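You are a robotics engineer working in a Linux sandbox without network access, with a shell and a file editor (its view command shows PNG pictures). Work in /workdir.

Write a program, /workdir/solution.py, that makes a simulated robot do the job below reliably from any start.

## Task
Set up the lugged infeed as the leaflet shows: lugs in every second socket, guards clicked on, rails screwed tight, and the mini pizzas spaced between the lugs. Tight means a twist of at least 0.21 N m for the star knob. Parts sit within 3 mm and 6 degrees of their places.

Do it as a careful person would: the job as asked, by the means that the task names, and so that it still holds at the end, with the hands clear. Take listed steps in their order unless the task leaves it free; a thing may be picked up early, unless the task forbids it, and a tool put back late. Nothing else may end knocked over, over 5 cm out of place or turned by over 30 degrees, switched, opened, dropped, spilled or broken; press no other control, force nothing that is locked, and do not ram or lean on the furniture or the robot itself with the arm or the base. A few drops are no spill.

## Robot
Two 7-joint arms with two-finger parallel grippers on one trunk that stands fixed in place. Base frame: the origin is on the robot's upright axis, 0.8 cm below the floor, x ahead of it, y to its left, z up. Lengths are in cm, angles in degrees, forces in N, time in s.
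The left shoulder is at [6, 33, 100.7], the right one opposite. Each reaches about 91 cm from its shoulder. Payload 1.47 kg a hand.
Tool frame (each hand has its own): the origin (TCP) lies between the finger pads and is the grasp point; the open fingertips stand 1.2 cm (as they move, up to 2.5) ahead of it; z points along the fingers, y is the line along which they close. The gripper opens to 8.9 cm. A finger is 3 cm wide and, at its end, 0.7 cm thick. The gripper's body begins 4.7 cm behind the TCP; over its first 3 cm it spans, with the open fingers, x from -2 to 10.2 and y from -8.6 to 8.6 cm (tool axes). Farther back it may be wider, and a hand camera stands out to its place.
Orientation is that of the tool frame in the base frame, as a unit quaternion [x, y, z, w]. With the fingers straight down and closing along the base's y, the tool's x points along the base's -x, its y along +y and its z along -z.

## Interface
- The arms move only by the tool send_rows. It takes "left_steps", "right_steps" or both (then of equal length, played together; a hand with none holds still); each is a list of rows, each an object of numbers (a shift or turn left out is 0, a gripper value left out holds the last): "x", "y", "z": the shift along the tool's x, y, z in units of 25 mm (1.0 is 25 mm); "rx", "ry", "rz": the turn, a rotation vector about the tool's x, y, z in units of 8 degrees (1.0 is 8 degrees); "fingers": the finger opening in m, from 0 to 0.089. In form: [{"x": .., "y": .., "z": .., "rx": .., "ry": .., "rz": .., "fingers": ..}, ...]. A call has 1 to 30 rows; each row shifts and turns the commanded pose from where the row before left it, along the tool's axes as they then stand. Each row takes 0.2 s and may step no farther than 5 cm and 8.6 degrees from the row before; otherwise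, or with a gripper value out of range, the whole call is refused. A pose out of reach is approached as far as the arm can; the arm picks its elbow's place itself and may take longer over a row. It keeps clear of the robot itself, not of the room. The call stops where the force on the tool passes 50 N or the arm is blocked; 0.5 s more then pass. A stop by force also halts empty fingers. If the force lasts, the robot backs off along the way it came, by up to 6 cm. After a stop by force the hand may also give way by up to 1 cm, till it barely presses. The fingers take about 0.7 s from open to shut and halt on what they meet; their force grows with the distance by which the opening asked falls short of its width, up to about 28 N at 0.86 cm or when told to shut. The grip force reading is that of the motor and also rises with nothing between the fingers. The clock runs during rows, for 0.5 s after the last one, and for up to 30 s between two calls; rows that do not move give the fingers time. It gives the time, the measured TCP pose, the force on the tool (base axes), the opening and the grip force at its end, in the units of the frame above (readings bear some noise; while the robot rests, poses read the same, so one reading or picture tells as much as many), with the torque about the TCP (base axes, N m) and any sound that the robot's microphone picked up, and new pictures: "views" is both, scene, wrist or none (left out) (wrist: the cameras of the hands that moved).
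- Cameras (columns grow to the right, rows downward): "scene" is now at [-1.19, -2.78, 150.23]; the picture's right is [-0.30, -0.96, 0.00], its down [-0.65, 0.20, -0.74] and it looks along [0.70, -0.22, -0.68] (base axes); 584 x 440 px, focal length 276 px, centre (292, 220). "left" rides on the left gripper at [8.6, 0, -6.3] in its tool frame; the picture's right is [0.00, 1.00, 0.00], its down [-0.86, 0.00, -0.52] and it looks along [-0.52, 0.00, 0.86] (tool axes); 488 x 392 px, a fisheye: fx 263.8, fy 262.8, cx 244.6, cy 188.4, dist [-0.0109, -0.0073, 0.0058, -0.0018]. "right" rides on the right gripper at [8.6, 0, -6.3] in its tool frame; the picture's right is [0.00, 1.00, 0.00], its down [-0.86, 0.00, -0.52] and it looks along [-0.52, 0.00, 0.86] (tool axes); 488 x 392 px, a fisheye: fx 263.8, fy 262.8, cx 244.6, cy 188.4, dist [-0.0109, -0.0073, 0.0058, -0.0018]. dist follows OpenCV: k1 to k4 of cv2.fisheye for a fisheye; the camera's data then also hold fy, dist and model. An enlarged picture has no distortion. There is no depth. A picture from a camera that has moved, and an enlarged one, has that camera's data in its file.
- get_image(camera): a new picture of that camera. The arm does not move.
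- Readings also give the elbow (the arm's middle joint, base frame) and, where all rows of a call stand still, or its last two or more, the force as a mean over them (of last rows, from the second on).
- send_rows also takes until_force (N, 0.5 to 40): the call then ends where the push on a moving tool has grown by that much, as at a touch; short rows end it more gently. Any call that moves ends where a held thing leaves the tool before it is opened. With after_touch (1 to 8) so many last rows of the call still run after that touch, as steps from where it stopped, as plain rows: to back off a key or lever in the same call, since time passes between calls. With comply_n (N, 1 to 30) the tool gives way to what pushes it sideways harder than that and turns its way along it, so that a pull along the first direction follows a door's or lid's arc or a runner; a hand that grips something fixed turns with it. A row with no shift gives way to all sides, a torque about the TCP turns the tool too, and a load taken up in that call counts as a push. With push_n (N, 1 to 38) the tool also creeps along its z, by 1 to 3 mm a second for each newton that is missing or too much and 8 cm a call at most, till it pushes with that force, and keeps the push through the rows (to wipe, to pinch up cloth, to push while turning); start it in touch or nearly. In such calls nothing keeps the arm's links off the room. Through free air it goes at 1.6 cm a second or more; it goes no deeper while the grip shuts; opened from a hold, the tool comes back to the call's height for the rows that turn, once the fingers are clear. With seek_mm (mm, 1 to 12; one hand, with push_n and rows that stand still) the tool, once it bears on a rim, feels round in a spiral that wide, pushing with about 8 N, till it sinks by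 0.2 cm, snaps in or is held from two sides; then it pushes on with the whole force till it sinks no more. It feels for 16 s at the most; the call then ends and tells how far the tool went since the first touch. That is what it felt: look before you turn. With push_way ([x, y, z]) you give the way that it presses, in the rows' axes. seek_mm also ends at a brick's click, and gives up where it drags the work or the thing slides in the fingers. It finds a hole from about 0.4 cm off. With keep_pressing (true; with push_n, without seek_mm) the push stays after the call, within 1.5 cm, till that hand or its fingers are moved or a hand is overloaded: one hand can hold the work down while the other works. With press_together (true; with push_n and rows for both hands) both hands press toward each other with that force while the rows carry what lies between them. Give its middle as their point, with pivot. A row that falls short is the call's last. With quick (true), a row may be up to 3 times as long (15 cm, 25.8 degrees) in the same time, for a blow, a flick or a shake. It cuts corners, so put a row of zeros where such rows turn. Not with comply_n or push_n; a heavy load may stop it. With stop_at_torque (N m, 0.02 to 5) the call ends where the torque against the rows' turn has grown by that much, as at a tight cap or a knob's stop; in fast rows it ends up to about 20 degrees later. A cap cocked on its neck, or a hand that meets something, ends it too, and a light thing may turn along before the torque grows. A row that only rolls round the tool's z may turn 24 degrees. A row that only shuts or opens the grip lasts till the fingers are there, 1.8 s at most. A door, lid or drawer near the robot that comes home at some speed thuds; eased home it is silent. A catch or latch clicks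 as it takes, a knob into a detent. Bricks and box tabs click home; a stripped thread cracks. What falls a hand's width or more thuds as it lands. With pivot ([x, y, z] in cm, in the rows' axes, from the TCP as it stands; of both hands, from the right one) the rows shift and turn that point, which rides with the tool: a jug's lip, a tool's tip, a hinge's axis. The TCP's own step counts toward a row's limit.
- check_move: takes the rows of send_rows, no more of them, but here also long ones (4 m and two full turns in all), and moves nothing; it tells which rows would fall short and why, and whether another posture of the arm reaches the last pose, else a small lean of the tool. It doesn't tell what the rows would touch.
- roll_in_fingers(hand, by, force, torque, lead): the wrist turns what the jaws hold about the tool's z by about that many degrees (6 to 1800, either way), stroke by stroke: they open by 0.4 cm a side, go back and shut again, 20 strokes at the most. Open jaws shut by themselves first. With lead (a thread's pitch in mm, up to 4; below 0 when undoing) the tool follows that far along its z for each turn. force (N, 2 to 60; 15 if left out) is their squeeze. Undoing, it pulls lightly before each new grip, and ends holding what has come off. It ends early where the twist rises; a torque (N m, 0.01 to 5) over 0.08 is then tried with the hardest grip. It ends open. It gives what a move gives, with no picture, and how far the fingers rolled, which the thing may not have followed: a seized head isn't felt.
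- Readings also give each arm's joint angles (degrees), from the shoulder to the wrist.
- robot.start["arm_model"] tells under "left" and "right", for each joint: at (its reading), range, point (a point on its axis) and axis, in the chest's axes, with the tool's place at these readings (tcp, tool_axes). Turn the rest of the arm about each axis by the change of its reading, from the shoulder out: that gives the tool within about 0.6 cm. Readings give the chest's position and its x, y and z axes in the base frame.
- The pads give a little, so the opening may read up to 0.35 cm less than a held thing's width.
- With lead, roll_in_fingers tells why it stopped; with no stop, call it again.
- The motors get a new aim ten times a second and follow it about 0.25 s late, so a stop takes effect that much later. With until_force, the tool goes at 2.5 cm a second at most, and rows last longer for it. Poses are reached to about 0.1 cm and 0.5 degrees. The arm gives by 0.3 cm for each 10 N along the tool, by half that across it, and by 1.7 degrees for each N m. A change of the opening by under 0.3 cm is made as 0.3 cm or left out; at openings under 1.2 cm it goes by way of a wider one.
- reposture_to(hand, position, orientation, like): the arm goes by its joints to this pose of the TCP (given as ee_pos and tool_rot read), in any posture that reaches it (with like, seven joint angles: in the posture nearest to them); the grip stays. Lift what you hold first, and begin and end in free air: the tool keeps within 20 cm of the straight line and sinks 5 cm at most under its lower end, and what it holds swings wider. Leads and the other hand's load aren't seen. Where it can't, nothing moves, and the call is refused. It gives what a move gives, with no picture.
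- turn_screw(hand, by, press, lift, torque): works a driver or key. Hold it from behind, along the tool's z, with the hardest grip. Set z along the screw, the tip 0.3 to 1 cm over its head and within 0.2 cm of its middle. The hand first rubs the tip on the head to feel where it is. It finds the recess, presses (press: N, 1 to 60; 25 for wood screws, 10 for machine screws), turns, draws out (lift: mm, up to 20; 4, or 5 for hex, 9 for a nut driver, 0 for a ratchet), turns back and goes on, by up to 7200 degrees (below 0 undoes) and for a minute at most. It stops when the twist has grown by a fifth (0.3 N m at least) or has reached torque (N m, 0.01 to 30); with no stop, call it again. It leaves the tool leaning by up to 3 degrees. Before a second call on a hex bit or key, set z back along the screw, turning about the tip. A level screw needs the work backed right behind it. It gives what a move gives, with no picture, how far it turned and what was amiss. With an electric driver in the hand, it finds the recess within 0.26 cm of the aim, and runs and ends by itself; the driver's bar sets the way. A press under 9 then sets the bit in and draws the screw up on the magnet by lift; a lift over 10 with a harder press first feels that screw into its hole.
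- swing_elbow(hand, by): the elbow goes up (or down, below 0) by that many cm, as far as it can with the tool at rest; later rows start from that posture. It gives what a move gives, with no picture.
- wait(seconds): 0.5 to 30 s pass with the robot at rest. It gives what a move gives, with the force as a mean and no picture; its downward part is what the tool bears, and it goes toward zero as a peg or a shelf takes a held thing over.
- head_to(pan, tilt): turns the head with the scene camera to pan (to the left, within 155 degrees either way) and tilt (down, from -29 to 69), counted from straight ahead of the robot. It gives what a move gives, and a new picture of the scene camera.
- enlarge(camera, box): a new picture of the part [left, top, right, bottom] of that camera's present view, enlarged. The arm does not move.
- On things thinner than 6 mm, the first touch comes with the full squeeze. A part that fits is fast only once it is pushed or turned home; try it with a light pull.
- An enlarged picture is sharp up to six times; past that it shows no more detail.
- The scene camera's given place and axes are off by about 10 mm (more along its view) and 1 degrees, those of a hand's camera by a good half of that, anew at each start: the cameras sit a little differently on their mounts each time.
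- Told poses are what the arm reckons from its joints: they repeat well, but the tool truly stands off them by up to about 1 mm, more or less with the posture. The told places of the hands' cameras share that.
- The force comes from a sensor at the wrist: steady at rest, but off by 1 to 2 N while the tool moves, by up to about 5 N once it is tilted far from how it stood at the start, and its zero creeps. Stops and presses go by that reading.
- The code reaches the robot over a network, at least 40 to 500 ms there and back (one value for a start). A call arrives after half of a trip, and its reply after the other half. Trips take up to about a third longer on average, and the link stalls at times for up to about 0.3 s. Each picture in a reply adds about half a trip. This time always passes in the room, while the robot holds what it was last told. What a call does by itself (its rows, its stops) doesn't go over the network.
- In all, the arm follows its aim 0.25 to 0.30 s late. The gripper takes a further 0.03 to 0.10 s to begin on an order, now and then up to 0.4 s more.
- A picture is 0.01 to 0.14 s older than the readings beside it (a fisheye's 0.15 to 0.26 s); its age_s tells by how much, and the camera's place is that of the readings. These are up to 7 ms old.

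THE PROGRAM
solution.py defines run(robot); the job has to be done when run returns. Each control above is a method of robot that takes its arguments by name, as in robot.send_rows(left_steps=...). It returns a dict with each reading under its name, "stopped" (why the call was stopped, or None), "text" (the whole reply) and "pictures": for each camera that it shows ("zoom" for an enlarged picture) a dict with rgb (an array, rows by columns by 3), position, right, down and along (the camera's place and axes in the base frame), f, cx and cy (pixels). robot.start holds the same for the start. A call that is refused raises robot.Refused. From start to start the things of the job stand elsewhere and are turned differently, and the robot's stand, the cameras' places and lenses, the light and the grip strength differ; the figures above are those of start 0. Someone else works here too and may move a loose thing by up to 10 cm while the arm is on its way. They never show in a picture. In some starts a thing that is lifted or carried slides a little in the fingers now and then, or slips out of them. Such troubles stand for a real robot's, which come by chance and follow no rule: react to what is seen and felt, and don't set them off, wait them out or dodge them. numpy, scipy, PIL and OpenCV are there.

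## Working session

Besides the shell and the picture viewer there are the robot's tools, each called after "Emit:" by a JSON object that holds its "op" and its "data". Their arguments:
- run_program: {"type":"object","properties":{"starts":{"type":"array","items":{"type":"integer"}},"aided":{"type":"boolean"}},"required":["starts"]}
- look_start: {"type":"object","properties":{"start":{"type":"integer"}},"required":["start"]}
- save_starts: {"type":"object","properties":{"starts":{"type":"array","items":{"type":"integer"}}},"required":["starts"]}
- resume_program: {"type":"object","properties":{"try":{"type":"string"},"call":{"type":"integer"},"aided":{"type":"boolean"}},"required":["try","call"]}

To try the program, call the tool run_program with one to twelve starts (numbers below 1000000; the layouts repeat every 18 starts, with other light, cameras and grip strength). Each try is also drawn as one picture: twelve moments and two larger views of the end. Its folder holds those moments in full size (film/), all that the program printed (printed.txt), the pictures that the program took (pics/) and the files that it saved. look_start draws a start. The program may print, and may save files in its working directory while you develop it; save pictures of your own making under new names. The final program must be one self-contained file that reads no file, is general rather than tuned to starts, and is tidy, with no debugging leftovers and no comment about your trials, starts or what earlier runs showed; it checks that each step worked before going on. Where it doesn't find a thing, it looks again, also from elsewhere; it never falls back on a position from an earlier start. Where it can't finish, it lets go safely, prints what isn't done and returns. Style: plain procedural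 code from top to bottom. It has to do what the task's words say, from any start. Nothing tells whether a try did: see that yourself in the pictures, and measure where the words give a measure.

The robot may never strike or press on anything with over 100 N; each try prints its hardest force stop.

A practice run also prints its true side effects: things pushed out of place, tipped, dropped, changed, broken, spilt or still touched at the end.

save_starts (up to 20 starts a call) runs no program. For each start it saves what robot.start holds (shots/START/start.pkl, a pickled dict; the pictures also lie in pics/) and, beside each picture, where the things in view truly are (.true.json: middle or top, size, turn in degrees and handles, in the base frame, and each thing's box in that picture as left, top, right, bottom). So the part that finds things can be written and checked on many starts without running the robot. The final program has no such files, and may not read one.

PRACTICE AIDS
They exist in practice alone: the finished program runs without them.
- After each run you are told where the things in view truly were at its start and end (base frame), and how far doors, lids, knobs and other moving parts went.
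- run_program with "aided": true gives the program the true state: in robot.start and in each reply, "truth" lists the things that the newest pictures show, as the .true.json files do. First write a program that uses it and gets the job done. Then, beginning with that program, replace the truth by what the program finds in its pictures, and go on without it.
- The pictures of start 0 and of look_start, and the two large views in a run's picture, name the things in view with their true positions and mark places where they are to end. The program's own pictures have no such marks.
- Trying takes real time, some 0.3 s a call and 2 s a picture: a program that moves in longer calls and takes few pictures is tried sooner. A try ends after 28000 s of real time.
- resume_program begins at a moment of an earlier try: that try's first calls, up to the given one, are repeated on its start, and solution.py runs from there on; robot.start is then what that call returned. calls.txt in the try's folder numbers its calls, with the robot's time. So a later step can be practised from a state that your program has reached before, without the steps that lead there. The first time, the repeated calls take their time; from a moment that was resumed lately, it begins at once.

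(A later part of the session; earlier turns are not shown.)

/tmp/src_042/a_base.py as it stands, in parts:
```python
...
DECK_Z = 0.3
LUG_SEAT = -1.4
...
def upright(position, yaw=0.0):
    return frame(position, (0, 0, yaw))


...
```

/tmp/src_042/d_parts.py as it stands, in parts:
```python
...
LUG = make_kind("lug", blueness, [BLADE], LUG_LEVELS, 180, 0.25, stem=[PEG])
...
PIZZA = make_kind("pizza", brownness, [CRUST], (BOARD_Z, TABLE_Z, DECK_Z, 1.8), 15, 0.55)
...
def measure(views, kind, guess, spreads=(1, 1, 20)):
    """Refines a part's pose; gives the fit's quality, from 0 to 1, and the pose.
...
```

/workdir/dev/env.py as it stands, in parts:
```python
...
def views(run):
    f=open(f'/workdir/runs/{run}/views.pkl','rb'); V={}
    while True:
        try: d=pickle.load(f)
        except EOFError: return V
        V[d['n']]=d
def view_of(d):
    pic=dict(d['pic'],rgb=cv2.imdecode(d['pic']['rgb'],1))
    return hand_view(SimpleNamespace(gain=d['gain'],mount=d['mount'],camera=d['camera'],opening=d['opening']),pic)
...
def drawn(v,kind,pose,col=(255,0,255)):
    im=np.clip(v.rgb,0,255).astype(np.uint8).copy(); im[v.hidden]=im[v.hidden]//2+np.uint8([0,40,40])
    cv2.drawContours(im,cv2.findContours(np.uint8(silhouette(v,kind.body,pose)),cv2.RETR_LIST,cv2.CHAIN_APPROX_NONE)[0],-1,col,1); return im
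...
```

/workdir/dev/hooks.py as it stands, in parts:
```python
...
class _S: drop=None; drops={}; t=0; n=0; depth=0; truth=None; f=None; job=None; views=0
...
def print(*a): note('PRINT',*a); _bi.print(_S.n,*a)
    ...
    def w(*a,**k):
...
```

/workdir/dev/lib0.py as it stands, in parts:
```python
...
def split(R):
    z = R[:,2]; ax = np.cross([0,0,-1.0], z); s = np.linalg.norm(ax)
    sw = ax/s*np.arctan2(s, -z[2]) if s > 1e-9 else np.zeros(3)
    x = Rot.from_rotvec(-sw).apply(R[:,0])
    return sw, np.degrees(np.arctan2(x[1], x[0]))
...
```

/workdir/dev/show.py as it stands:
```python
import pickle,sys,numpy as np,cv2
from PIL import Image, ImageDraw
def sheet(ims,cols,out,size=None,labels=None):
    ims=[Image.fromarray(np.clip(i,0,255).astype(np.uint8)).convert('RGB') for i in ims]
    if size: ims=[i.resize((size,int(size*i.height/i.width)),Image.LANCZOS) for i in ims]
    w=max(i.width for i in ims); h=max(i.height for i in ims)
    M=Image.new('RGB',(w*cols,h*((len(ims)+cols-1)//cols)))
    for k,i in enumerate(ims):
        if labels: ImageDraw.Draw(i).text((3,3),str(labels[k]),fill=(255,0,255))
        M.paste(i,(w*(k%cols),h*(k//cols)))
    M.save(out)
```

View /workdir/runs/042_start201/film.png

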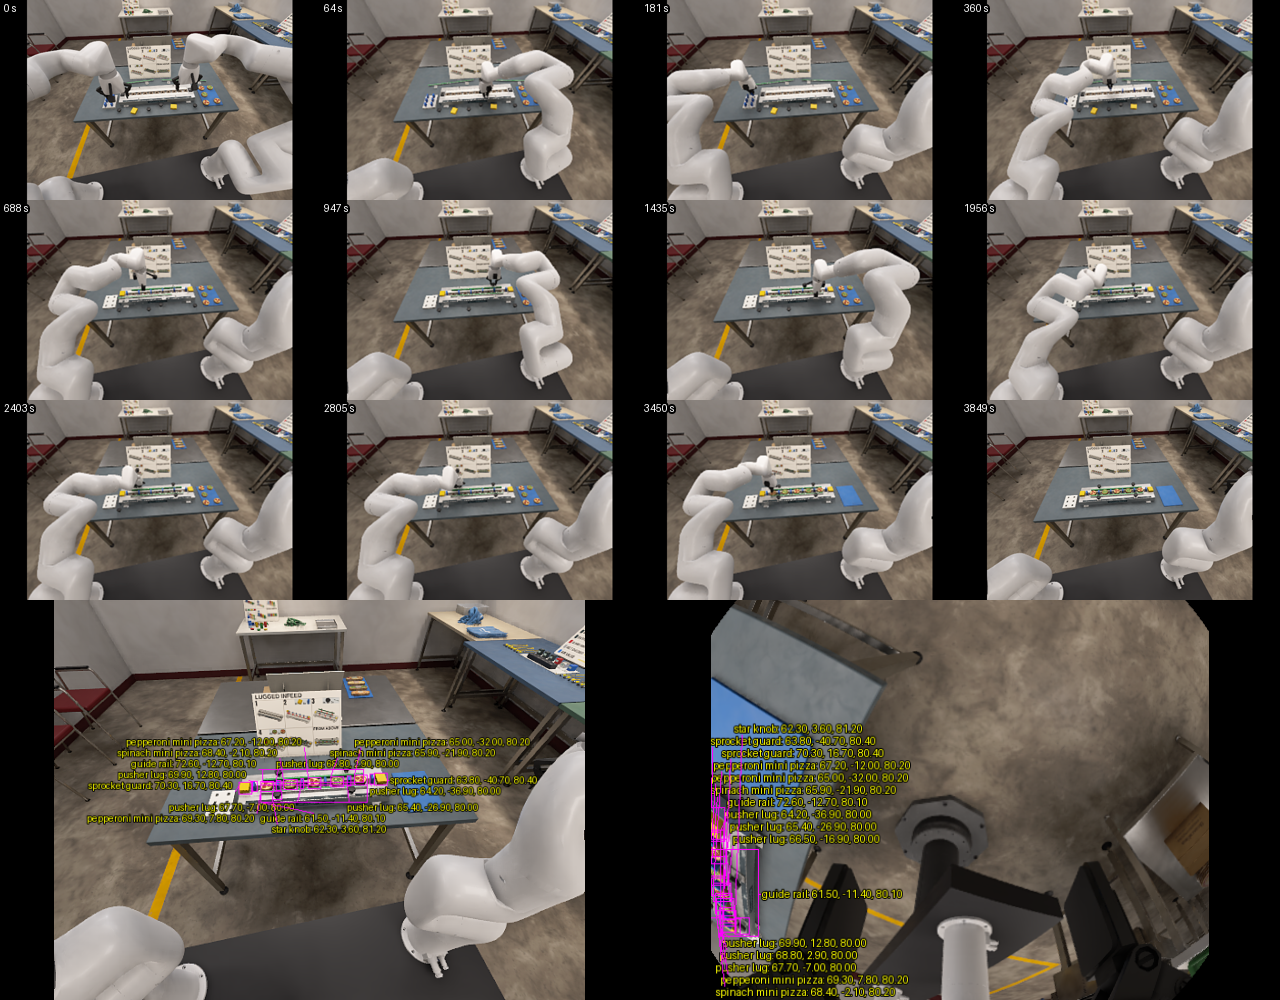

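```bash
cd /workdir && cat src/d_parts.py
```

```text
# ---------------------------------------------------------------- finding the parts

def rings(*profile, middle=(0, 0)):
    """Points on a round body, given as pairs of radius and height."""
    angles = np.radians(np.arange(0, 360, 15))
    return np.array([(middle[0] + radius * np.cos(a), middle[1] + radius * np.sin(a), z)
                     for radius, z in profile for a in angles])


def channels(plan):
    return cv2.split(cv2.GaussianBlur(plan.rgb, (0, 0), max(0.6, 0.04 * plan.scale)) + 5)


def blueness(red, green, blue):
    """Like the four that follow: a field that falls at the part's edge, and the part's pixels."""
    return 10 * np.log((blue + 20) / (red + 20)), (blue > 1.65 * red) & (blue > 1.33 * green)


def yellowness(red, green, blue):
    yellow = (green > 1.4 * blue) & (green > blue + 30) & (np.abs(red / green - 1.16) < 0.22)
    return 12 * np.minimum(np.log((red + 10) / (blue + 10)), 1.0), yellow


def greenness(red, green, blue):
    return (green - red) / 7, (green > 1.27 * red) & (green > 1.12 * blue) & (blue > 0.95 * red)


def brownness(red, green, blue):
    baked = (np.maximum(red, green) > 1.35 * blue) & (red > 0.95 * blue)
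    return 8 * np.log((red + 20) / (blue + 20)), ndimage.binary_fill_holes(baked)


def blackness(red, green, blue):
    warmth = np.log(red / blue)
    field = 20 * np.clip(warmth, -0.22, -0.04) - 12 * np.log(green + blue + 20)
    return field, (blue < 125) & (np.abs(warmth + 0.07) < 0.17)


def falls(plan, field):
    """The way in which a field falls at each pixel, with a length that nears 1 at a clear edge."""
    slopes = np.dstack([cv2.Sobel(field, -1, *order, scale=plan.scale / 8)
                        for order in ((1, 0), (0, 1))])
    return -slopes / (norm(slopes, axis=2, keepdims=True) + 4)


def knob_spots(plan):
    """The pixels that are darker or less blue than all that lies a knob's radius around them."""
    red, green, blue = channels(plan)
    x, y = np.meshgrid(*[np.arange(-2.5 * plan.scale, 2.5 * plan.scale + 1) / plan.scale] * 2)
    away = np.hypot(x, y) + 1e-6
    ring = np.exp(-((away - 1.55) / 0.3) ** 2)
    scores = 0
    for field in (-12 * np.log(green + blue + 20), 80 * np.clip(np.log(red / blue), -0.22, -0.02)):
        scores += np.maximum(0, sum(cv2.filter2D(fall, -1, way / away * ring / ring.sum())
                                    for fall, way in zip(cv2.split(falls(plan, field)), (x, y))))
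    return (scores > 0.22) & (scores == ndimage.maximum_filter(scores, 2 * plan.scale))


def make_kind(name, colour, solids, levels, symmetry, good, plain=None, stem=()):
    """A kind of part.

    solids: the convex pieces by whose outline it is known; stem: a further piece below them.
    levels: the heights at which it may rest, the usual one first.
    good: the quality of fit from which it counts as seen.
    plain: the contrast that its top stays under and its underside passes.
    """
    return SimpleNamespace(name=name, colour=colour, solids=solids, body=[*solids, *stem],
                           levels=levels, symmetry=symmetry, good=good, plain=plain,
                           round=symmetry < 180, righted=None, flipped=False)


def toppled(kind, width, height, yaw=0, angle=90, plain=None):
    """The kind as it lies after falling over, to be gripped across a width at its former height."""
    fall = frame(turn=(0, angle, 0)) @ upright((0, 0, -height), yaw)
    middle = -apply(fall, np.concatenate(kind.body))[:, 2].min()
    fall = raised(fall, middle)
    body = [apply(fall, solid) for solid in kind.body]
    fallen = make_kind(kind.name, kind.colour, body[:-1] if kind.name == "knob" else body,
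                       LEVELS, 360, kind.good, plain)
    fallen.righted, fallen.flipped, fallen.body = kind, bool(kind.righted), body
    fallen.fall, fallen.width, fallen.middle = fall, width, middle
    return fallen


BLADE = np.r_[box(0.5, 1.3, (1.5, 4.48)), box(0.4, 1.4, (1.5, 4.48)), box(0.4, 1.3, (1.4, 4.58))]
PEG = np.r_[box(0.47, 0.69, (0.2, 1.5)), box(0.3, 0.62, (0,))]
STRIP = np.r_[box(22.0, (-0.2, 0.6), (1.5,)), box(22.0, (0.6,), (0.3,))]
LOBES = np.concatenate([rings((0.67, 1.42), (0.75, 1.67), (0.75, 2.45), (0.58, 2.7), middle=(x, 0))
                        for x in (-0.9, 0.9)])
STAR = [apply(upright((0, 0, 0), yaw), LOBES) for yaw in (0, 60, 120)]
HUB = rings((0.96, 0), (0.96, 1.5))
CRUST = rings((2.7, 0.2), (2.7, 1.2), (2.5, 1.7))

LEVELS = (TABLE_Z, BOARD_Z, TRAY_Z, DECK_Z)
LUG_LEVELS = (TRAY_Z + LUG_SEAT, LUG_SEAT, DECK_Z, TABLE_Z)
LUG = make_kind("lug", blueness, [BLADE], LUG_LEVELS, 180, 0.25, stem=[PEG])
GUARD = make_kind("guard", yellowness, [box(2.0, 2.5, (0, 2.0))], LEVELS, 180, 0.45, 1.3)
RAIL = make_kind("rail", greenness, [STRIP], (DECK_Z, TABLE_Z), 360, 0.5)
KNOB = make_kind("knob", blackness, STAR, LEVELS, 60, 0.6, 2.2, [HUB])
PIZZA = make_kind("pizza", brownness, [CRUST], (BOARD_Z, TABLE_Z, DECK_Z, 1.8), 15, 0.55)
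KINDS = [LUG, GUARD, KNOB, PIZZA]
LYING_GUARD = toppled(GUARD, 5.0, 1.0)
LYING_KNOB = toppled(KNOB, 3.08, 2.05, angle=82)
LYING_LUG = toppled(LUG, 1.0, 3.3, 90)
UPTURNED_KNOB = toppled(LYING_KNOB, 3.08, LYING_KNOB.middle, angle=98, plain=KNOB.plain)
FALLEN = [toppled(LUG, 2.8, 3.3), LYING_LUG, LYING_GUARD, toppled(GUARD, 4.0, 1.0, 90),
          toppled(LYING_GUARD, 5.0, 2.0, plain=GUARD.plain), LYING_KNOB, UPTURNED_KNOB,
          toppled(LYING_LUG, 1.0, LYING_LUG.middle)]
COUNTS = {"lug": 6, "guard": 2, "rail": 2, "knob": 4, "pizza": 5}
LOOKOUTS = [(-39, -4), (-36, -14), (-18, -14), (0, -14), (18, -14), (36, -14), (42, -1),
            (-24, 17), (24, 17), (-34, 19), (34, 19), (-52, -6), (54, -6),
            (-20, 0), (0, 0), (20, 0)]


def bounds(kind):
    points = np.concatenate(kind.solids)
    return points.min(0), points.max(0)


def middle_of(kind):
    return np.mean(bounds(kind), axis=0)


def side_up_suits(view, kind, pose):
    """Whether the face that is up looks as it should: a top is plain, an underside is not."""
    face = rings(*[(radius, 1) for radius in (0.1, 0.3, 0.45, 0.7, 0.85)]) * bounds(kind)[1]
    shades = colours_at(view, pose, face).sum(1)
    dark, light = np.percentile(shades, (8, 92))
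    return kind.plain is None or (light > kind.plain * dark) == kind.flipped


def has_bare_hub(kind):
    return kind.name == "knob" and kind is not KNOB


def measure(views, kind, guess, spreads=(1, 1, 20)):
    """Refines a part's pose; gives the fit's quality, from 0 to 1, and the pose.

    The spreads tell how far x, y and the turn may be off; three more free the height and the tilt.
    """
    low, high = bounds(kind)
    middle = apply(guess, (low + high) / 2)
    half = np.maximum(high - low, high[2] - low[2])[:2] / 2 + 2.5
    scale = 12 if kind is RAIL else 24
    plans = [plan_view(view, upright(middle, yaw_of(guess)), half, scale) for view in views
             if view.pose[2, 3] - middle[2] > high[2] / 2 + 2]
    plans = [plan for plan in plans
             if plan.hidden[silhouette(plan, kind.solids, guess)].mean() < 0.45]
    if len(plans) <= len(views) / 2:
        return 0.0, guess
    for plan in plans:
        plan.field, plan.coloured = kind.colour(*channels(plan))
        if has_bare_hub(kind):
            plan.hidden |= silhouette(plan, kind.body[-1:], guess)

    def place(change):
        x, y, turn, z, *tilt = np.r_[change, 0, 0, 0][:6]
        return shifted(turned(guess, (*tilt, turn * (kind is not PIZZA)), middle), (x, y, z))

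    share, pose = fit_outline(plans, kind.solids, place, spreads, 0.3 if kind is PIZZA else 0.15)
    shown = np.concatenate([plan.coloured[silhouette(plan, kind.solids, pose) & ~plan.hidden]
                            for plan in plans])
    coloured = shown.sum() / max(len(shown), 100)
    return share * min(1, (1.5 if kind.flipped else 1.25) * coloured), pose


def blobs(view, kind, height):
    """Rough poses, at the height of their middles, of what looks like parts of a kind."""
    low, high = bounds(kind)
    plan = plan_view(view, upright((*view.pose[:2, 3], height)), (22, 22), 6)
    _, coloured = kind.colour(*channels(plan))
    if kind.name == "knob":
        coloured = knob_spots(plan) & (cv2.blur(np.float32(coloured), (15, 15)) > 0.55)
    labels, count = ndimage.label(coloured & ~plan.hidden)
    for label in range(1, count + 1):
        pixels = np.argwhere(labels == label)[:, ::-1]
        centre, (width, depth), angle = cv2.minAreaRect(np.float32(pixels))
        size = len(pixels) / plan.scale ** 2 / np.prod((high - low)[:2])
        if kind.name == "knob" or 0.4 < size < 5:
            yield upright(point_at(plan, *centre), angle + 90 * (width > depth))


def colours_at(view, pose, points):
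    return sample(view.rgb, project(view, apply(pose, points))[None])[0]


def topping_of(view, pizza):
    red, green, _ = colours_at(view, pizza, rings((0.6, 1.7), (1.1, 1.7), (1.6, 1.7))).T
    return "spinach" if np.sum(green > 1.1 * red) > np.sum(red > 1.4 * green) else "pepperoni"


def masked(job, view, bed, level):
    """The view without the fitted parts, and for what lies on the table without the bed."""
    hidden = view.hidden.copy()
    for part in job.parts:
        if part.fitted and part.kind is not RAIL:
            hidden |= silhouette(view, part.kind.solids, bed @ part.pose, 1)
    if level < LUG_SEAT - 0.5:
        deck = [box((x, x + 3.1), BED_HALF[1], (DECK_Z,)) for x in np.arange(-31, 30, 3.1)]
        hidden |= silhouette(view, deck, bed, 1)
    return SimpleNamespace(**{**vars(view), "hidden": hidden})


def may_rest(job, kind, pose):
    """Whether a pose is at a level that suits what lies under it."""
    if on_bed(pose):
        return pose[2, 3] > LUG_SEAT - 0.1
    ground = max([TABLE_Z] + [top for place, half, _, top in job.fixtures
                              if np.all(np.abs((inv(place) @ pose)[:2, 3]) < half)])
    in_tray = kind is LUG and ground != BOARD_Z and abs(pose[2, 3] - LUG.levels[0]) < 0.1
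    at_hand = TABLE_EDGE < pose[1, 3] < LEAFLET_Y - 4 and abs(pose[0, 3]) < 62
    return at_hand and (in_tray or abs(pose[2, 3] - ground) < 0.1)


def parts_in(job, view, bed, kind, level):
    """The parts of a kind that a view from above shows at a level, with poses in the bed frame.

    One that has gone astray may lie anyhow, so a poor fit will do, but it stays doubtful.
    """
    view, middle = masked(job, view, bed, level), middle_of(kind)
    for blob in blobs(view, kind, bed[2, 3] + level + middle[2]):
        if not may_rest(job, kind, raised(inv(bed) @ blob, -middle[2])):
            continue
        square = yaw_of(bed) - yaw_of(blob)
        turns = {"lug": (0, square), "guard": (0, 90),
                 "knob": (0, 20, 40), "pizza": (square,)}[kind.name]
        if kind.righted and not kind.flipped:
            turns = range(0, 360, 60 if kind.name == "knob" else 90)
        guesses = [blob @ upright((0, 0, 0), turn) @ frame(-middle) for turn in turns]
        fits = [measure([view], kind, guess) for guess in guesses]
        quality, pose = max(fits, key=lambda fit: fit[0])
        doubtful = is_astray(job, kind)
        if quality > (0.15 if doubtful and kind.name != "knob" else kind.good - 0.1 * doubtful):
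            yield SimpleNamespace(kind=kind, pose=inv(bed) @ pose, quality=quality,
                                  topping=topping_of(view, pose) if kind is PIZZA else None,
                                  doubtful=doubtful, fitted=False, placed=False, stuck=False)


def is_astray(job, kind):
    return job.astray is not None and job.astray.kind.name == kind.name


def distance(pose, other):
    return norm(pose[:2, 3] - other[:2, 3])


def nearest_arm(job, place):
    return min(job.arms, key=lambda arm: norm(apply(arm.bed, place) - arm.shoulder))


def hover_over(arm, place, height, tilt=25):
    """Brings the hand's camera over a place, or as near as it gets: any view is of some use.

    The hand stays short of the leaflet, and upright enough to keep the forearm off the work.
    """
    place = np.minimum(place, (np.inf, LEAFLET_Y - 8, np.inf))
    inward = (apply(inv(arm.bed), arm.shoulder) - place) * (1, 1, 0)
    poses = (viewpoint(arm, place + share * inward, height, tilt=tilt)
             for share in np.arange(0, 1, 0.02))
    with suppress(Mishap, arm.robot.Refused):
        go(arm, next(pose for pose in poses if tilt_of(pose) > 130), FULL_OPENING)


def look_down(job, x, y):
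    arm = nearest_arm(job, (x, y, 0))
    hover_over(arm, (x, y, 0), 25 if on_bed(frame((x, y, 0))) else 22)
    return look(arm), arm.bed


def is_same(part, other):
    return (part.kind.name == other.kind.name and on_bed(part.pose) == on_bed(other.pose)
            and distance(part.pose, other.pose) < 2.9)


def note_parts(job, view, bed):
    """Brings the list of parts up to date with a view from above.

    Once a part has gone astray, its kind is also looked for on other surfaces and fallen over.
    """
    seen = [part for kind in KINDS + FALLEN for level in kind.levels
            if is_astray(job, kind) or (level == kind.levels[0] and not kind.righted)
            for part in parts_in(job, view, bed, kind, level)]
    eye = inv(bed) @ view.pose
    older = [part for part in job.parts if not part.fitted and distance(part.pose, eye) > 5]
    for part in seen:
        part.stuck = any(other.stuck for other in job.parts if is_same(part, other))
    job.parts = [part for part in job.parts if part.fitted]
    for part in sorted(seen + older, key=lambda part: (part.doubtful, -part.quality)):
        others = job.parts + job.ghosts * part.doubtful
        if not any(is_same(part, other) for other in others):
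            job.parts.append(part)


def note_board(job, view, bed):
    """Notes the blue board on which the pizzas wait."""
    plan = plan_view(view, upright((*view.pose[:2, 3], bed[2, 3] + BOARD_Z)), (25, 25), 4)
    red, _, blue = channels(plan)
    labels, count = ndimage.label((blue > 1.6 * red) & ~plan.hidden)
    for label in range(1, count + 1):
        centre, size, angle = cv2.minAreaRect(np.float32(np.argwhere(labels == label)[:, ::-1]))
        if min(size) > 10 * plan.scale:
            job.fixtures.append((inv(bed) @ upright(point_at(plan, *centre), angle),
                                 np.array(size) / 2 / plan.scale, 0, BOARD_Z))


def surroundings(arm, part, margin):
    low, high = bounds(part.kind)
    return apply(arm.bed @ part.pose, box(*zip(low - margin, high + margin)))


def is_possible(kind, pose):
    """Whether a part at this pose keeps out of the table and of the bed's frame."""
    x, y, z = apply(pose, np.concatenate(kind.body)).T
    x, y = np.abs(x), np.abs(y)
    over_frame = (x < BED_HALF[0] - 0.5) & (y > 3) & (y < BED_HALF[1] - 0.25)
    return np.all(z > np.where(over_frame, DECK_Z, TABLE_Z) - 0.55)


def edge_plan(view, kind, middle):
    """A plan that tells how clearly a kind's field falls near each pixel, in twelve directions."""
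    plan = plan_view(view, upright(middle), (10, 10), 12)
    falling = falls(plan, kind.colour(*channels(plan))[0]) @ rings((1, 0))[::2, :2].T
    falling = np.maximum(falling, 0) ** 3 * ~plan.hidden[..., None]
    plan.edges = cv2.dilate(np.float32(falling), disc(1))
    plan.hidden[:] = False
    return plan


def outline_scores(plans, solids, pose, shifts, sides=(0,)):
    """How well an outline lies on edges at each shift of a pose; side 180 is a rising field."""
    scores = np.zeros(len(shifts))
    for plan in plans:
        points, normals = outline(plan, solids, pose)
        pixels = project(plan, apply(pose, points)).round().astype(int)
        pixels = np.clip(pixels - 45, 0, len(plan.edges) - 91)
        ways = np.round((bearing(normals.T)[:, None] + sides) / 30).astype(int) % 12
        total = sum((plan.edges[row:row + 91, column:column + 91, way] for (column, row), pair
                     in zip(pixels, ways) for way in pair), np.zeros((91, 91), np.float32))
        moves = project(plan, pose[:3, 3] + shifts) - project(plan, pose[:3, 3]) + 45
        scores += sample(total, moves[None])[0] / max(len(points), 1) / len(plans)
    return scores


def hub_factor(plans, kind, pose, shifts):
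    """Up to 1 where the shiny hub of a fallen knob is set off from what lies around it."""
    if not has_bare_hub(kind):
        return np.ones(len(shifts))
    return np.minimum(1, 0.4 + 1.2 * outline_scores(plans, kind.body[-1:], pose, shifts, (0, 180)))


def rough_poses(plans, kind, centre):
    """Poses of a kind around a centre, those whose outlines lie best on the plans' edges first."""
    shifts = box(*[np.arange(-2.4, 2.5, 0.12)] * 2, np.arange(-1.8, 1.9, 0.3))
    leans = [(0, 0, 0)] + [lean(tilt, way + 2 * tilt)
                           for tilt in (15, 30, 45) for way in range(0, 360, 60)]
    found = []
    for turn, tilt in product(range(0, kind.symmetry, 15), leans):
        guess = centre @ upright((0, 0, 0), turn) @ frame(turn=tilt) @ frame(-middle_of(kind))
        scores = outline_scores(plans, kind.solids, guess, shifts)
        scores *= hub_factor(plans, kind, guess, shifts)
        found.append((scores.max(), shifted(guess, shifts[scores.argmax()])))
    return [pose for _, pose in sorted(found, key=lambda fit: -fit[0])]


def best_posture(views, bed, part):
    """The quality, the pose and the way of lying with which a part suits several views best."""
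    def fit_from(kind, guess, spreads=(1, 1, 20)):
        quality, pose = measure(views, kind, guess, spreads)
        quality *= is_possible(kind, inv(bed) @ pose)
        quality *= 1 if side_up_suits(views[0], kind, pose) else 0.6
        quality *= hub_factor(plans, kind, pose, np.zeros((1, 3)))[0] * (tilt_of(pose) < 50)
        return quality, inv(bed) @ pose, kind

    centre = bed @ part.pose @ frame(middle_of(part.kind))
    plans = [edge_plan(view, part.kind, centre[:3, 3]) for view in views]
    fits = [fit_from(part.kind, bed @ part.pose)]
    fits += [fit_from(kind, guess, (1, 1, 20, 1, 20, 20)) for kind in KINDS + FALLEN
             if kind.name == part.kind.name for guess in rough_poses(plans, kind, centre)[:6]]
    quality, pose, kind = best = max(fits, key=lambda fit: fit[0] - tilt_of(fit[1]) / 400)
    half_height = middle_of(kind)[2]
    x, y, z = apply(pose, (0, 0, half_height)) - half_height * UP
    level = min(kind.levels, key=lambda level: abs(level - z))
    flat = fit_from(kind, bed @ upright((x, y, level), yaw_of(pose)))
    return flat if abs(level - z) < 0.5 and tilt_of(pose) < 25 and flat[0] > quality - 0.1 else best


def examine(job, part, least):
    """Looks at a doubtful part from three sides, to see whether it is one and how it lies."""
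    arm, views = nearest_arm(job, part.pose[:3, 3]), []
    away = -1 if part.pose[1, 3] < 4 else 1
    for aside in ((0, 0), (-6, 4 * away), (6, 4 * away)):
        hover_over(arm, (*part.pose[:2, 3] + aside, 0), 17)
        view = look_closely(arm, surroundings(arm, part, 2))
        views.append(masked(job, view, arm.bed, part.pose[2, 3]))
    quality, pose, kind = best_posture(views, arm.bed, part)
    found = SimpleNamespace(kind=kind, pose=pose)
    known = any(is_same(found, other) for other in job.parts if not other.doubtful)
    if quality > least and not known:
        part.kind, part.pose, part.doubtful = kind, pose, False
    else:
        job.ghosts.append(part)
        forget(job, part)


def forget(job, part):
    job.parts = [other for other in job.parts if other is not part]


def on_bed(pose):
    return bool(np.all(np.abs(pose[:2, 3]) < BED_HALF))


def sort_out(job, kind, least):
    """Examines the doubtful parts of a kind, the likeliest first; gives the parts that are sure."""
    while True:
        parts = [part for part in job.parts if part.kind.name == kind.name]
        sure = [part for part in parts if not part.doubtful]
        if len(sure) >= min(len(parts), COUNTS[kind.name]):
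            job.parts = [part for part in job.parts if not part.doubtful]
            return sure
        examine(job, max(parts, key=lambda part: (part.doubtful, part.quality)), least)


def find(job, kind, goal, topping=None):
    """The loose part of a kind that suits a goal best; searches the table if some are missing.

    Parts on their way or on the bed come first, those that no hand got at come last.
    """
    def rank(part):
        return part.stuck, not part.placed, not on_bed(part.pose), distance(part.pose, goal)

    usual = {"lug": (-39, -4), "pizza": (42, -1)}.get(kind.name, (goal[0, 3], -99))
    start = job.astray.pose[:2, 3] if is_astray(job, kind) else usual
    for least in (0.66, 0.6, 0.5):
        for spot in sorted(LOOKOUTS, key=lambda spot: norm(np.subtract(spot, start))):
            parts = sort_out(job, kind, least)
            loose = [part for part in parts if part.topping == topping and not part.fitted]
            just_lost = is_astray(job, kind) and len(parts) < COUNTS[kind.name] and job.looks < 4
            if loose and not just_lost:
                return min(loose, key=rank)
            note_parts(job, *look_down(job, *spot))
            job.looks += 1
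        job.ghosts = []
        if not is_astray(job, kind):
            job.astray = SimpleNamespace(kind=kind, pose=goal)
    raise Unfinished(f"a {kind.name} was not found")
```

```bash
cd /workdir && cat dev/t_vv.py; cat dev/resume.sh; cat src/c_bed.py | sed -n '/def viewpoint/,$p'; ls runs | tail -40 | tr '\n' ' '
```

```text
# t_vv.py run:call,call run:call ...
exec(open('/workdir/dev/env.py').read())
ims=[]
for a in sys.argv[1:]:
    run,ns=a.split(':'); V=views(run)
    for n in map(int,ns.split(',')):
        k=min(V,key=lambda k:abs(k-n)); v=view_of(V[k]); im=np.clip(v.rgb,0,255).astype(np.uint8).copy()
        im=cv2.resize(im,(round(im.shape[1]*392/im.shape[0]),392)); cv2.putText(im,f'{run[-2:]}:{k}',(5,20),0,.7,(255,0,255),2); ims.append(im)
W=max(i.shape[1] for i in ims); ims=[np.pad(i,((0,0),(0,W-i.shape[1]),(0,0))) for i in ims]
while len(ims)%3: ims.append(ims[0]*0)
cv2.imwrite('/workdir/dev/o.png',np.vstack([np.hstack(ims[i:i+3]) for i in range(0,len(ims),3)])[...,::-1])
#!/bin/bash
# resume.sh RUN PKL script [mid]
cd /workdir; python3 - <<P
import pickle,zlib,base64,numpy as np
d=pickle.load(open('runs/$1/$2.pkl','rb'))
open('/tmp/job.py','w').write('_MID=${4:-0}\n_JOB=%r\n'%base64.b64encode(zlib.compress(pickle.dumps(d))))
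P
dev/build.sh /tmp/job.py $3
def viewpoint(arm, place, height, turn=0, tilt=20, back=0):
    """A tool pose with the camera this high over a place in the bed frame, looking back at it."""
    point = apply(arm.bed, place)
    heading = yaw_of(arm.bed) + 90 + turn
    tilt *= np.clip((norm((point - arm.shoulder)[:2]) - 30) / 25, 0, 1)
    pose = tool_pose((0, 0, 0), heading, lean(tilt, heading))
    eye = apply(upright(point, heading), (back, 0, height))
    return within_reach(arm, shifted(pose, eye - (pose @ arm.camera)[:3, 3]))


def find_bed(robot, arms):
    """The bed's rough pose, from the scene camera once the arms are out of its way."""
    pan, tilt = robot.start["head pan, tilt"]
    for arm in arms:
        arm.bed = upright((0, 0, WORK_HEIGHT), pan) @ upright((65, 0, 0), -90)
        park(arm)
    for turn in (0, -30, 30, -60, 60):
        reply = robot.head_to(pan=pan + turn, tilt=48 if turn else tilt)
        score, bed = bed_in_scene(scene_view(reply["pictures"]["scene"]))
        if score > 0.48:
            return bed
    raise Unfinished("the infeed was not found")


def feel_deck(arm):
    """Corrects the bed's height by a light touch on its deck."""
    tool = fingertips_on(arm, apply(arm.bed, (7 * arm.side, -5.3, DECK_Z)), 2)
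    go(arm, raised(tool, HOVER), 2)
    move(arm, raised(tool, 1.5))
    arm.bed = raised(arm.bed, lower(arm, tool, 3, 1.0))


def calibrate(arm):
    """Measures the bed with this arm's camera, and with it how that camera sits on the hand."""
    near = [x for x in SOCKET_XS[1:-1] if norm((apply(arm.bed, (x, 0, 0)) - arm.shoulder)[:2]) < 80]
    first, middle, last = near[0], np.mean(near), near[-1]
    for x, height in ((middle, 33), (first, 28), (last, 28)):
        go(arm, viewpoint(arm, (x, 0, 0), height, tilt=28), FULL_OPENING)
        view = look(arm)
        score, bed = match_bed(view, arm.bed, 14, np.arange(-5, 5.1), np.arange(-6, 6.1, 0.5))
        if score > 0.45:
            break
    else:
        raise Unfinished("the infeed was not found from above")
    table = plan_view(view, bed @ frame((x, 14, TABLE_Z)), (15, 3), 2)
    arm.bed, arm.gain = bed, TABLE_COLOUR / np.median(table.rgb[~table.hidden], axis=0)
    view = hand_view(arm, view.lens)
    sightings = [(view, *socket_marks(view, arm.bed))]
    for x, turn, tilt, back in ((middle, 0, 35, -3), (first, 0, 0, 7), (last, 0, 0, 7),
                                (last, 90, 0, 7), (first, 90, 0, 7),
                                (first, -90, 0, 7), (last, -90, 0, 7)):
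        adjust(arm, sightings)
        go(arm, viewpoint(arm, (x, 0, 0), 16, turn, tilt, back), FULL_OPENING)
        view = look_closely(arm, apply(arm.bed, box((x - 7.5, x + 7.5), 2.5, (0,))))
        sightings.append((view, *socket_marks(view, arm.bed)))
    if sum(len(marks) > 1 for _, _, marks in sightings) < 5 or adjust(arm, sightings) > 0.06:
        raise Unfinished("the infeed could not be measured")
    feel_deck(arm)
    adjust(arm, sightings, 0.02)
034_start64 034_start65 034_start66 034_start67 034_start69 034_start70 034_start71 035_start66 036_start66 037_start66 038_start72 038_start73 038_start74 038_start75 038_start77 038_start78 038_start79 038_start80 039_start78 040_start73 040_start78 040_start81 040_start82 040_start83 040_start84 041_start73 041_start82 041_start87 041_start88 041_start90 041_start91 042_start200 042_start201 042_start202 042_start203 042_start204 042_start205 042_start206 042_start207 042_start208 
```

```bash
cd /workdir && cat dev/env.py; cat > dev/t_pb.py <<'E'
# bias of pizza measurements on the bed in aided runs
import re,glob,numpy as np
rows=[]
for d in sorted(glob.glob('/workdir/runs/03[3-9]_*')+glob.glob('/workdir/runs/04[01]_*')):
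    try: L=open(d+'/log.txt').read().splitlines()
    except: continue
    for i,l in enumerate(L):
        m=re.search(r'now pizza\((-?[\d.]+),(-?[\d.]+),0.30',l)
        if m and 'true' in L[i+1] and 'inspect' in L[i-2]:
            t=[float(x) for x in re.findall(r'-?\d+\.\d*',L[i+1].split('true')[1])[:2]]
            rows.append((d[-11:],L[i][:4],'left' in L[i-2],round(t[0]),float(m[1])-t[0],float(m[2])-t[1],t[0]-round(t[0],-1),t[1]))
A=np.array([r[2:] for r in rows],float)
for x in (-20,-10,0,10,20):
    for s in (0,1):
        B=A[(A[:,1]==x)&(A[:,0]==s)]
        if len(B): print(x,'L' if s else 'R',len(B),B[:,2:4].mean(0).round(2),B[:,2:4].std(0).round(2),np.hypot(*B[:,2:4].T).max().round(2),'true',B[:,4:].mean(0).round(2),B[:,4:].std(0).round(2))
for r in sorted(rows,key=lambda r:-np.hypot(*r[4:6]))[:12]: print(r[:4],np.round(r[4:],2))
E
python3 dev/t_pb.py; grep -h verdict runs/03[3-9]_*/log.txt runs/04[01]_*/log.txt | sed 's/.*pizzax/p/' | tr '\n' ' '
```

```text
import sys,glob,pickle,time,json
sys.path.insert(0,'/workdir/dev')
for _f in sorted(glob.glob('/workdir/src/[a-y]_*.py')): exec(compile(open(_f).read(),_f,'exec'))
from show import sheet
np.set_printoptions(suppress=True,precision=2,linewidth=200)
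def fake(d,mount=None):
    return SimpleNamespace(gain=np.ones(3),mount=np.eye(4) if mount is None else mount,camera=d['camera'],opening=d['opening'],name=d['hand'])
def views(run):
    f=open(f'/workdir/runs/{run}/views.pkl','rb'); V={}
    while True:
        try: d=pickle.load(f)
        except EOFError: return V
        V[d['n']]=d
def view_of(d):
    pic=dict(d['pic'],rgb=cv2.imdecode(d['pic']['rgb'],1))
    return hand_view(SimpleNamespace(gain=d['gain'],mount=d['mount'],camera=d['camera'],opening=d['opening']),pic)
def inspections(run,name):
    import re
    L=open(f'/workdir/runs/{run}/log.txt').read().splitlines()
    for i,l in enumerate(L):
        m=re.search(r'inspect \w+ '+name+r'\((\S+),(\S+),(\S+) y(\S+)',l)
        if m:
            t=re.search(r'true \[(.*)\]',L[i+3]) if i+3<len(L) else None
            yield int(l[:4]),upright([float(m[k]) for k in (1,2,3)],float(m[4])),(np.array(t[1].split(),float) if t else None)
def drawn(v,kind,pose,col=(255,0,255)):
    im=np.clip(v.rgb,0,255).astype(np.uint8).copy(); im[v.hidden]=im[v.hidden]//2+np.uint8([0,40,40])
    cv2.drawContours(im,cv2.findContours(np.uint8(silhouette(v,kind.body,pose)),cv2.RETR_LIST,cv2.CHAIN_APPROX_NONE)[0],-1,col,1); return im
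def true_bed(V):
    b=V[max(V)]['bed']; P={}
    for d in V.values():
        for t in d['truth'] or []:
            l=apply(inv(b),t['centre'])
            if 'lug' in t['name'] and abs(l[1])<.5 and abs(l[2]-.9)<.4 and abs(l[0])<26: P[round(l[0]/5)*5]=t['centre']
    u=np.array(list(P)); A=np.linalg.lstsq(np.c_[np.ones(len(u)),u],np.array(list(P.values())),rcond=None)[0]
    return upright(A[0],bearing(A[1]))
-20 R 9 [-0.01 -0.02] [0.06 0.08] 0.16 true [0.01 0.09] [0.08 0.1 ]
-20 L 36 [ 0.03 -0.01] [0.06 0.07] 0.18 true [-0.02  0.08] [0.06 0.09]
-10 R 25 [ 0.   -0.01] [0.07 0.07] 0.18 true [-0.01  0.09] [0.08 0.07]
-10 L 20 [-0.01 -0.05] [0.06 0.05] 0.14 true [0.  0.1] [0.07 0.07]
0 R 42 [ 0.01 -0.02] [0.1  0.07] 0.25 true [-0.    0.07] [0.1  0.08]
0 L 5 [-0.02 -0.08] [0.06 0.05] 0.19 true [0.04 0.11] [0.06 0.05]
10 R 43 [ 0.01 -0.02] [0.07 0.07] 0.24 true [-0.02  0.05] [0.08 0.11]
20 R 43 [-0.01 -0.02] [0.09 0.08] 0.41 true [0.   0.03] [0.08 0.17]
('038_start75', '3874', False, 20) [-0.37  0.18  0.19 -0.85]
('034_start62', '1347', False, 0) [ 0.22  0.12 -0.16 -0.01]
('034_start62', '1310', False, 10) [ 0.21  0.12 -0.16 -0.1 ]
('038_start73', '1816', False, 0) [ 0.24 -0.01 -0.08  0.12]
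('034_start62', '1351', False, 10) [ 0.19  0.11 -0.16 -0.1 ]
('038_start73', '1874', False, 0) [ 0.21 -0.05 -0.08  0.12]
('034_start63', '1219', False, 0) [-0.08 -0.18  0.04  0.27]
('041_start88', '1520', True, 0) [ 0.07 -0.18 -0.08  0.1 ]
('034_start62', '1331', False, 20) [ 0.19  0.03 -0.16 -0.09]
('034_start62', '1267', False, -10) [ 0.16  0.09 -0.16 -0.02]
('034_start61', '1261', True, -20) [ 0.03 -0.18  0.02  0.26]
('034_start62', '1354', False, 20) [ 0.18  0.03 -0.16 -0.09]
p5 31.76/0 p5 31.86/0 p5 28.52/0 p5 31.23/0 p5 0.16/0 p5 0.08/0 p5 0.19/0 p5 0.16/0 p5 0.13/0 p5 29.46/0 p5 0.14/0 p5 0.16/0 p5 0.16/0 p5 0.09/0 p5 29.47/0 p5 0.19/0 p5 0.58/4 p5 1.21/44 p5 1.00/0 p5 0.16/0 p5 0.17/0 p5 0.16/0 p5 0.14/0 p5 34.95/0 p5 30.58/0 p5 34.95/0 p5 33.12/0 p5 31.54/0 p5 31.02/0 p5 29.44/0 p5 0.16/0 p5 0.13/0 p5 0.11/0 p5 30.01/0 p5 0.19/0 
```

```bash
cd /workdir && cat > /tmp/t1.py <<'E'
exec(open('/workdir/dev/env.py').read())
V=views('042_start201'); ims=[]
for n in (2474,2589,2670):
    d=V[n]; v=view_of(d); q,p=measure([v],PIZZA,d['bed']@upright((-20,0,DECK_Z)))
    print(n,d['hand'],q,(inv(d['bed'])@p)[:3,3],'eye',(inv(d['bed'])@v.pose)[:3,3])
    ims.append(cv2.resize(drawn(v,PIZZA,p),(420,420)))
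for n in V:
    d=V[n]
    if 2604<n<2660:
        v=view_of(d); out=[]
        for k,x,z in ((LUG,-25,LUG_SEAT),(PIZZA,-20,DECK_Z),(LUG,-15,LUG_SEAT)):
            q,p=measure([v],k,d['bed']@upright((x,0,z))); out.append((round(q,2),((inv(d['bed'])@p)[:2,3]-(x,0)).round(2)))
        print(n,d['hand'],(inv(d['bed'])@v.pose)[:3,3],out)
cv2.imwrite('/workdir/dev/o.png',np.hstack(ims)[...,::-1])
E
python3 /tmp/t1.py; dev/L 042_start201 113 272 150 | grep "now lug" | tail -12
```

```text
2474 right 1.0 [-19.99   0.04   0.3 ] eye [-20.07   0.19  16.44]
2589 left 1.0 [-20.26   0.23   0.3 ] eye [-20.55   0.33  16.76]
2670 left 1.0 [-20.24   0.03   0.3 ] eye [-20.48   0.28  16.77]
2618 left [-20.41   0.35  24.71] [(np.float64(0.82), array([-0.33,  0.07])), (np.float64(1.0), array([-0.14,  0.  ])), (np.float64(0.88), array([-0.26,  0.06]))]
2621 left [-20.6    0.4   16.72] [(np.float64(1.0), array([-0.27,  0.14])), (np.float64(1.0), array([-0.12,  0.07])), (np.float64(1.0), array([-0.25,  0.12]))]
2624 left [-26.59  -3.65  16.75] [(np.float64(1.0), array([-0.25,  0.1 ])), (np.float64(0.98), array([-0.12,  0.06])), (np.float64(0.79), array([-0.18,  0.07]))]
2627 left [-14.6   -3.67  16.72] [(np.float64(0.87), array([-0.33,  0.14])), (np.float64(0.99), array([-0.15,  0.12])), (np.float64(1.0), array([-0.25,  0.13]))]
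2638 left [-20.63   0.29  24.73] [(np.float64(0.86), array([-0.31,  0.08])), (np.float64(1.0), array([-0.06, -0.04])), (np.float64(0.95), array([-0.24,  0.06]))]
2641 left [-20.63   0.2   16.77] [(np.float64(1.0), array([-0.26,  0.11])), (np.float64(1.0), array([-0.05,  0.  ])), (np.float64(0.96), array([-0.22,  0.09]))]
2644 left [-26.63  -3.78  16.76] [(np.float64(0.98), array([-0.26,  0.07])), (np.float64(0.99), array([-0.06, -0.  ])), (np.float64(0.8), array([-0.2 ,  0.05]))]
2647 left [-14.57  -3.77  16.83] [(np.float64(0.87), array([-0.29,  0.16])), (np.float64(0.98), array([-0.07,  0.09])), (np.float64(0.98), array([-0.24,  0.14]))]
2655 left [-20.65   0.35  16.77] [(0.0, array([ 0., -0.])), (np.float64(1.0), array([-0.05, -0.  ])), (0.0, array([ 0., -0.]))]
 170 256 now lug(-37.15,-3.97,-4.10 y-179.5 t0.0)
 182 277 now lug(-10.06,0.05,-1.40 y-179.6 t0.0)
 188 286 now lug(-10.10,-0.10,-1.40 y-179.6 t0.0)
 204 311 now lug(15.05,-0.10,-1.40 y-179.3 t0.0)
 210 321 now lug(-37.25,-8.52,-4.10 y-179.8 t0.0)
 222 344 now lug(5.00,0.07,-1.40 y-179.8 t0.0)
 226 348 now lug(-42.17,0.43,-4.10 y-179.0 t0.0)
 239 371 now lug(-5.10,0.04,-1.40 y-179.7 t0.0)
 243 375 now lug(-42.16,-3.99,-4.10 y179.8 t0.0)
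 254 396 now lug(-15.05,-0.00,-1.40 y-179.6 t0.0)
 258 401 now lug(-42.07,-8.60,-4.10 y-179.2 t0.0)
 272 425 now lug(-25.07,0.05,-1.40 y-179.2 t0.0)
```

View /workdir/dev/o.png

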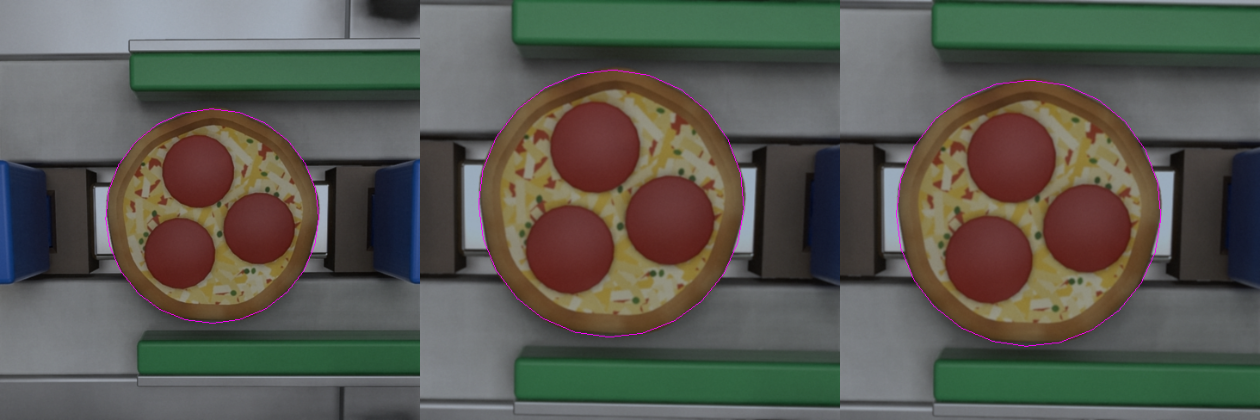

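```bash
cd /workdir && cat > dev/t_tq.py <<'E'
import re,glob,sys,numpy as np
for d in sorted(sum([glob.glob('/workdir/runs/'+p) for p in sys.argv[1:]],[])):
    try: L=open(d+'/log.txt').read().splitlines()
    except: continue
    on=False
    for l in L:
        b=l[12:].strip()
        if b.startswith('> screw_knob'):
            on=True; S=[];E=[];H=[];W=[]; m=re.search(r't([\d.]+)\) end.*True (\d+)',b); lean=180-float(m[1]); st=int(m[2]); n0=l[:4]; y0=None
        elif on and b.startswith('twist'):
            T=float(re.search(r'T\[(.*?)\]',b)[1].split()[-1]); a=float(b.split(']')[1].split()[0]); y=float(re.search(r' y(-?[\d.]+)',b)[1]); w=float(re.search(r' w([\d.]+)',b)[1])
            if a>0: S.append(T); y0=y
            elif '-> True' in b and 'stop_at' in b: E.append(T); W.append(w)
        elif on and b.startswith('held_twist'): H.append((float(b.split('->')[1]),((y0 or y)-y+20)%360-20,w))
        elif on and (b.startswith('let_go') or 'PRINT' in b):
            on=False
            if len(S)>3 and H:
                s=np.mean(S[-8:]); e=np.mean(E[-8:]) if E else np.nan
                c=[h-np.interp(a,(0,st),(s,e)) for h,a,w in H]
                print(d[-12:],n0,f'lean {lean:.0f} st {st} start {s:.2f}±{np.std(S):.2f} end {e:.2f}±{np.std(E) if E else 0:.2f} raw {max(h[0] for h in H):.2f} corr {max(c):.2f} spread {max(h[2] for h in H)-3.08:.2f} at {H[-1][1]:.0f}')
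E
python3 dev/t_tq.py '042_*' '041_*' '034_*' | awk '{print}' | sort -k14 -n | awk 'NR<=22 || NR%6==0'
```

```text
/034_start65  666 lean 0 st 240 start 0.03±0.01 end 0.05±0.01 raw 0.30 corr 0.27 spread 0.16 at 32
/034_start67  683 lean 0 st 240 start 0.02±0.01 end 0.04±0.01 raw 0.30 corr 0.28 spread 0.15 at 31
/034_start70 1258 lean 0 st 240 start -0.00±0.01 end 0.02±0.01 raw 0.28 corr 0.28 spread 0.16 at 39
042_start203  808 lean 0 st 240 start 0.03±0.01 end 0.05±0.00 raw 0.31 corr 0.28 spread 0.17 at 54
/041_start73 1428 lean 8 st 120 start -0.01±0.01 end 0.02±0.01 raw 0.29 corr 0.29 spread 0.17 at 43
/034_start69  908 lean 0 st 240 start -0.02±0.00 end -0.03±0.02 raw 0.28 corr 0.30 spread 0.12 at 35
/034_start70  546 lean 4 st 120 start 0.03±0.01 end 0.04±0.02 raw 0.33 corr 0.30 spread 0.16 at 39
/041_start82 1125 lean 4 st 120 start 0.07±0.00 end 0.05±0.02 raw 0.36 corr 0.30 spread 0.04 at 22
/041_start91 1339 lean 0 st 240 start -0.00±0.01 end 0.01±0.01 raw 0.30 corr 0.30 spread 0.16 at 39
042_start200  497 lean 8 st 120 start 0.01±0.01 end 0.01±0.01 raw 0.31 corr 0.30 spread 0.17 at 39
042_start207  512 lean 8 st 240 start 0.03±0.01 end 0.03±0.01 raw 0.33 corr 0.30 spread 0.17 at 27
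/034_start62  818 lean 4 st 120 start 0.00±0.01 end 0.02±0.02 raw 0.32 corr 0.31 spread 0.16 at 39
/034_start62 1019 lean 4 st 120 start 0.00±0.01 end 0.03±0.01 raw 0.32 corr 0.31 spread 0.16 at 39
/034_start64  885 lean 12 st 240 start -0.04±0.00 end 0.00±0.01 raw 0.27 corr 0.31 spread 0.16 at 39
/041_start87  666 lean 0 st 240 start 0.01±0.01 end 0.03±0.01 raw 0.32 corr 0.31 spread 0.12 at 35
042_start200 1017 lean 0 st 240 start 0.02±0.01 end 0.03±0.03 raw 0.33 corr 0.31 spread 0.17 at 38
042_start202  954 lean 0 st 240 start 0.01±0.01 end 0.03±0.02 raw 0.32 corr 0.31 spread 0.17 at 39
/034_start61  931 lean 0 st 240 start -0.02±0.00 end 0.00±0.01 raw 0.31 corr 0.32 spread 0.17 at 67
/034_start65  803 lean 30 st 120 start 0.07±0.03 end 0.00±0.03 raw 0.38 corr 0.32 spread 0.09 at 30
/034_start65 1209 lean 0 st 240 start -0.01±0.00 end 0.01±0.03 raw 0.31 corr 0.32 spread 0.16 at 47
/034_start69  592 lean 0 st 240 start -0.01±0.00 end 0.03±0.01 raw 0.32 corr 0.32 spread 0.12 at 26
/034_start71  602 lean 0 st 240 start 0.03±0.01 end 0.04±0.00 raw 0.35 corr 0.32 spread 0.16 at 31
/041_start82 1441 lean 8 st 240 start 0.07±0.01 end 0.05±0.01 raw 0.39 corr 0.32 spread 0.04 at 31
/034_start63  961 lean 0 st 240 start 0.04±0.01 end 0.05±0.03 raw 0.37 corr 0.33 spread 0.05 at 31
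/034_start70  747 lean 0 st 240 start 0.04±0.01 end 0.07±0.01 raw 0.38 corr 0.34 spread 0.04 at 22
042_start204  510 lean 4 st 120 start 0.01±0.01 end 0.04±0.01 raw 0.36 corr 0.34 spread 0.08 at 31
042_start205  670 lean 0 st 240 start -0.02±0.01 end 0.00±0.01 raw 0.33 corr 0.35 spread 0.15 at 30
/041_start88 1225 lean 0 st 240 start 0.02±0.00 end 0.05±0.01 raw 0.39 corr 0.36 spread 0.09 at 34
042_start201 2337 lean 0 st 240 start 0.01±0.01 end 0.04±0.01 raw 0.38 corr 0.37 spread 0.04 at 31
042_start206  670 lean 0 st 240 start 0.02±0.00 end 0.05±0.02 raw 0.41 corr 0.38 spread 0.12 at 32
042_start207  784 lean 22 st 120 start 0.00±0.01 end 0.02±0.02 raw 0.39 corr 0.39 spread 0.08 at 30
042_start208  755 lean 0 st 240 start 0.00±0.01 end 0.03±0.01 raw 0.43 corr 0.43 spread 0.20 at 42
/034_start63  651 lean 0 st 240 start 0.02±0.01 end 0.05±0.01 raw 0.47 corr 0.45 spread 0.05 at 19
042_start201  490 lean 0 st 240 start -0.01±0.00 end -0.00±0.02 raw 0.58 corr 0.59 spread 0.21 at 26
```

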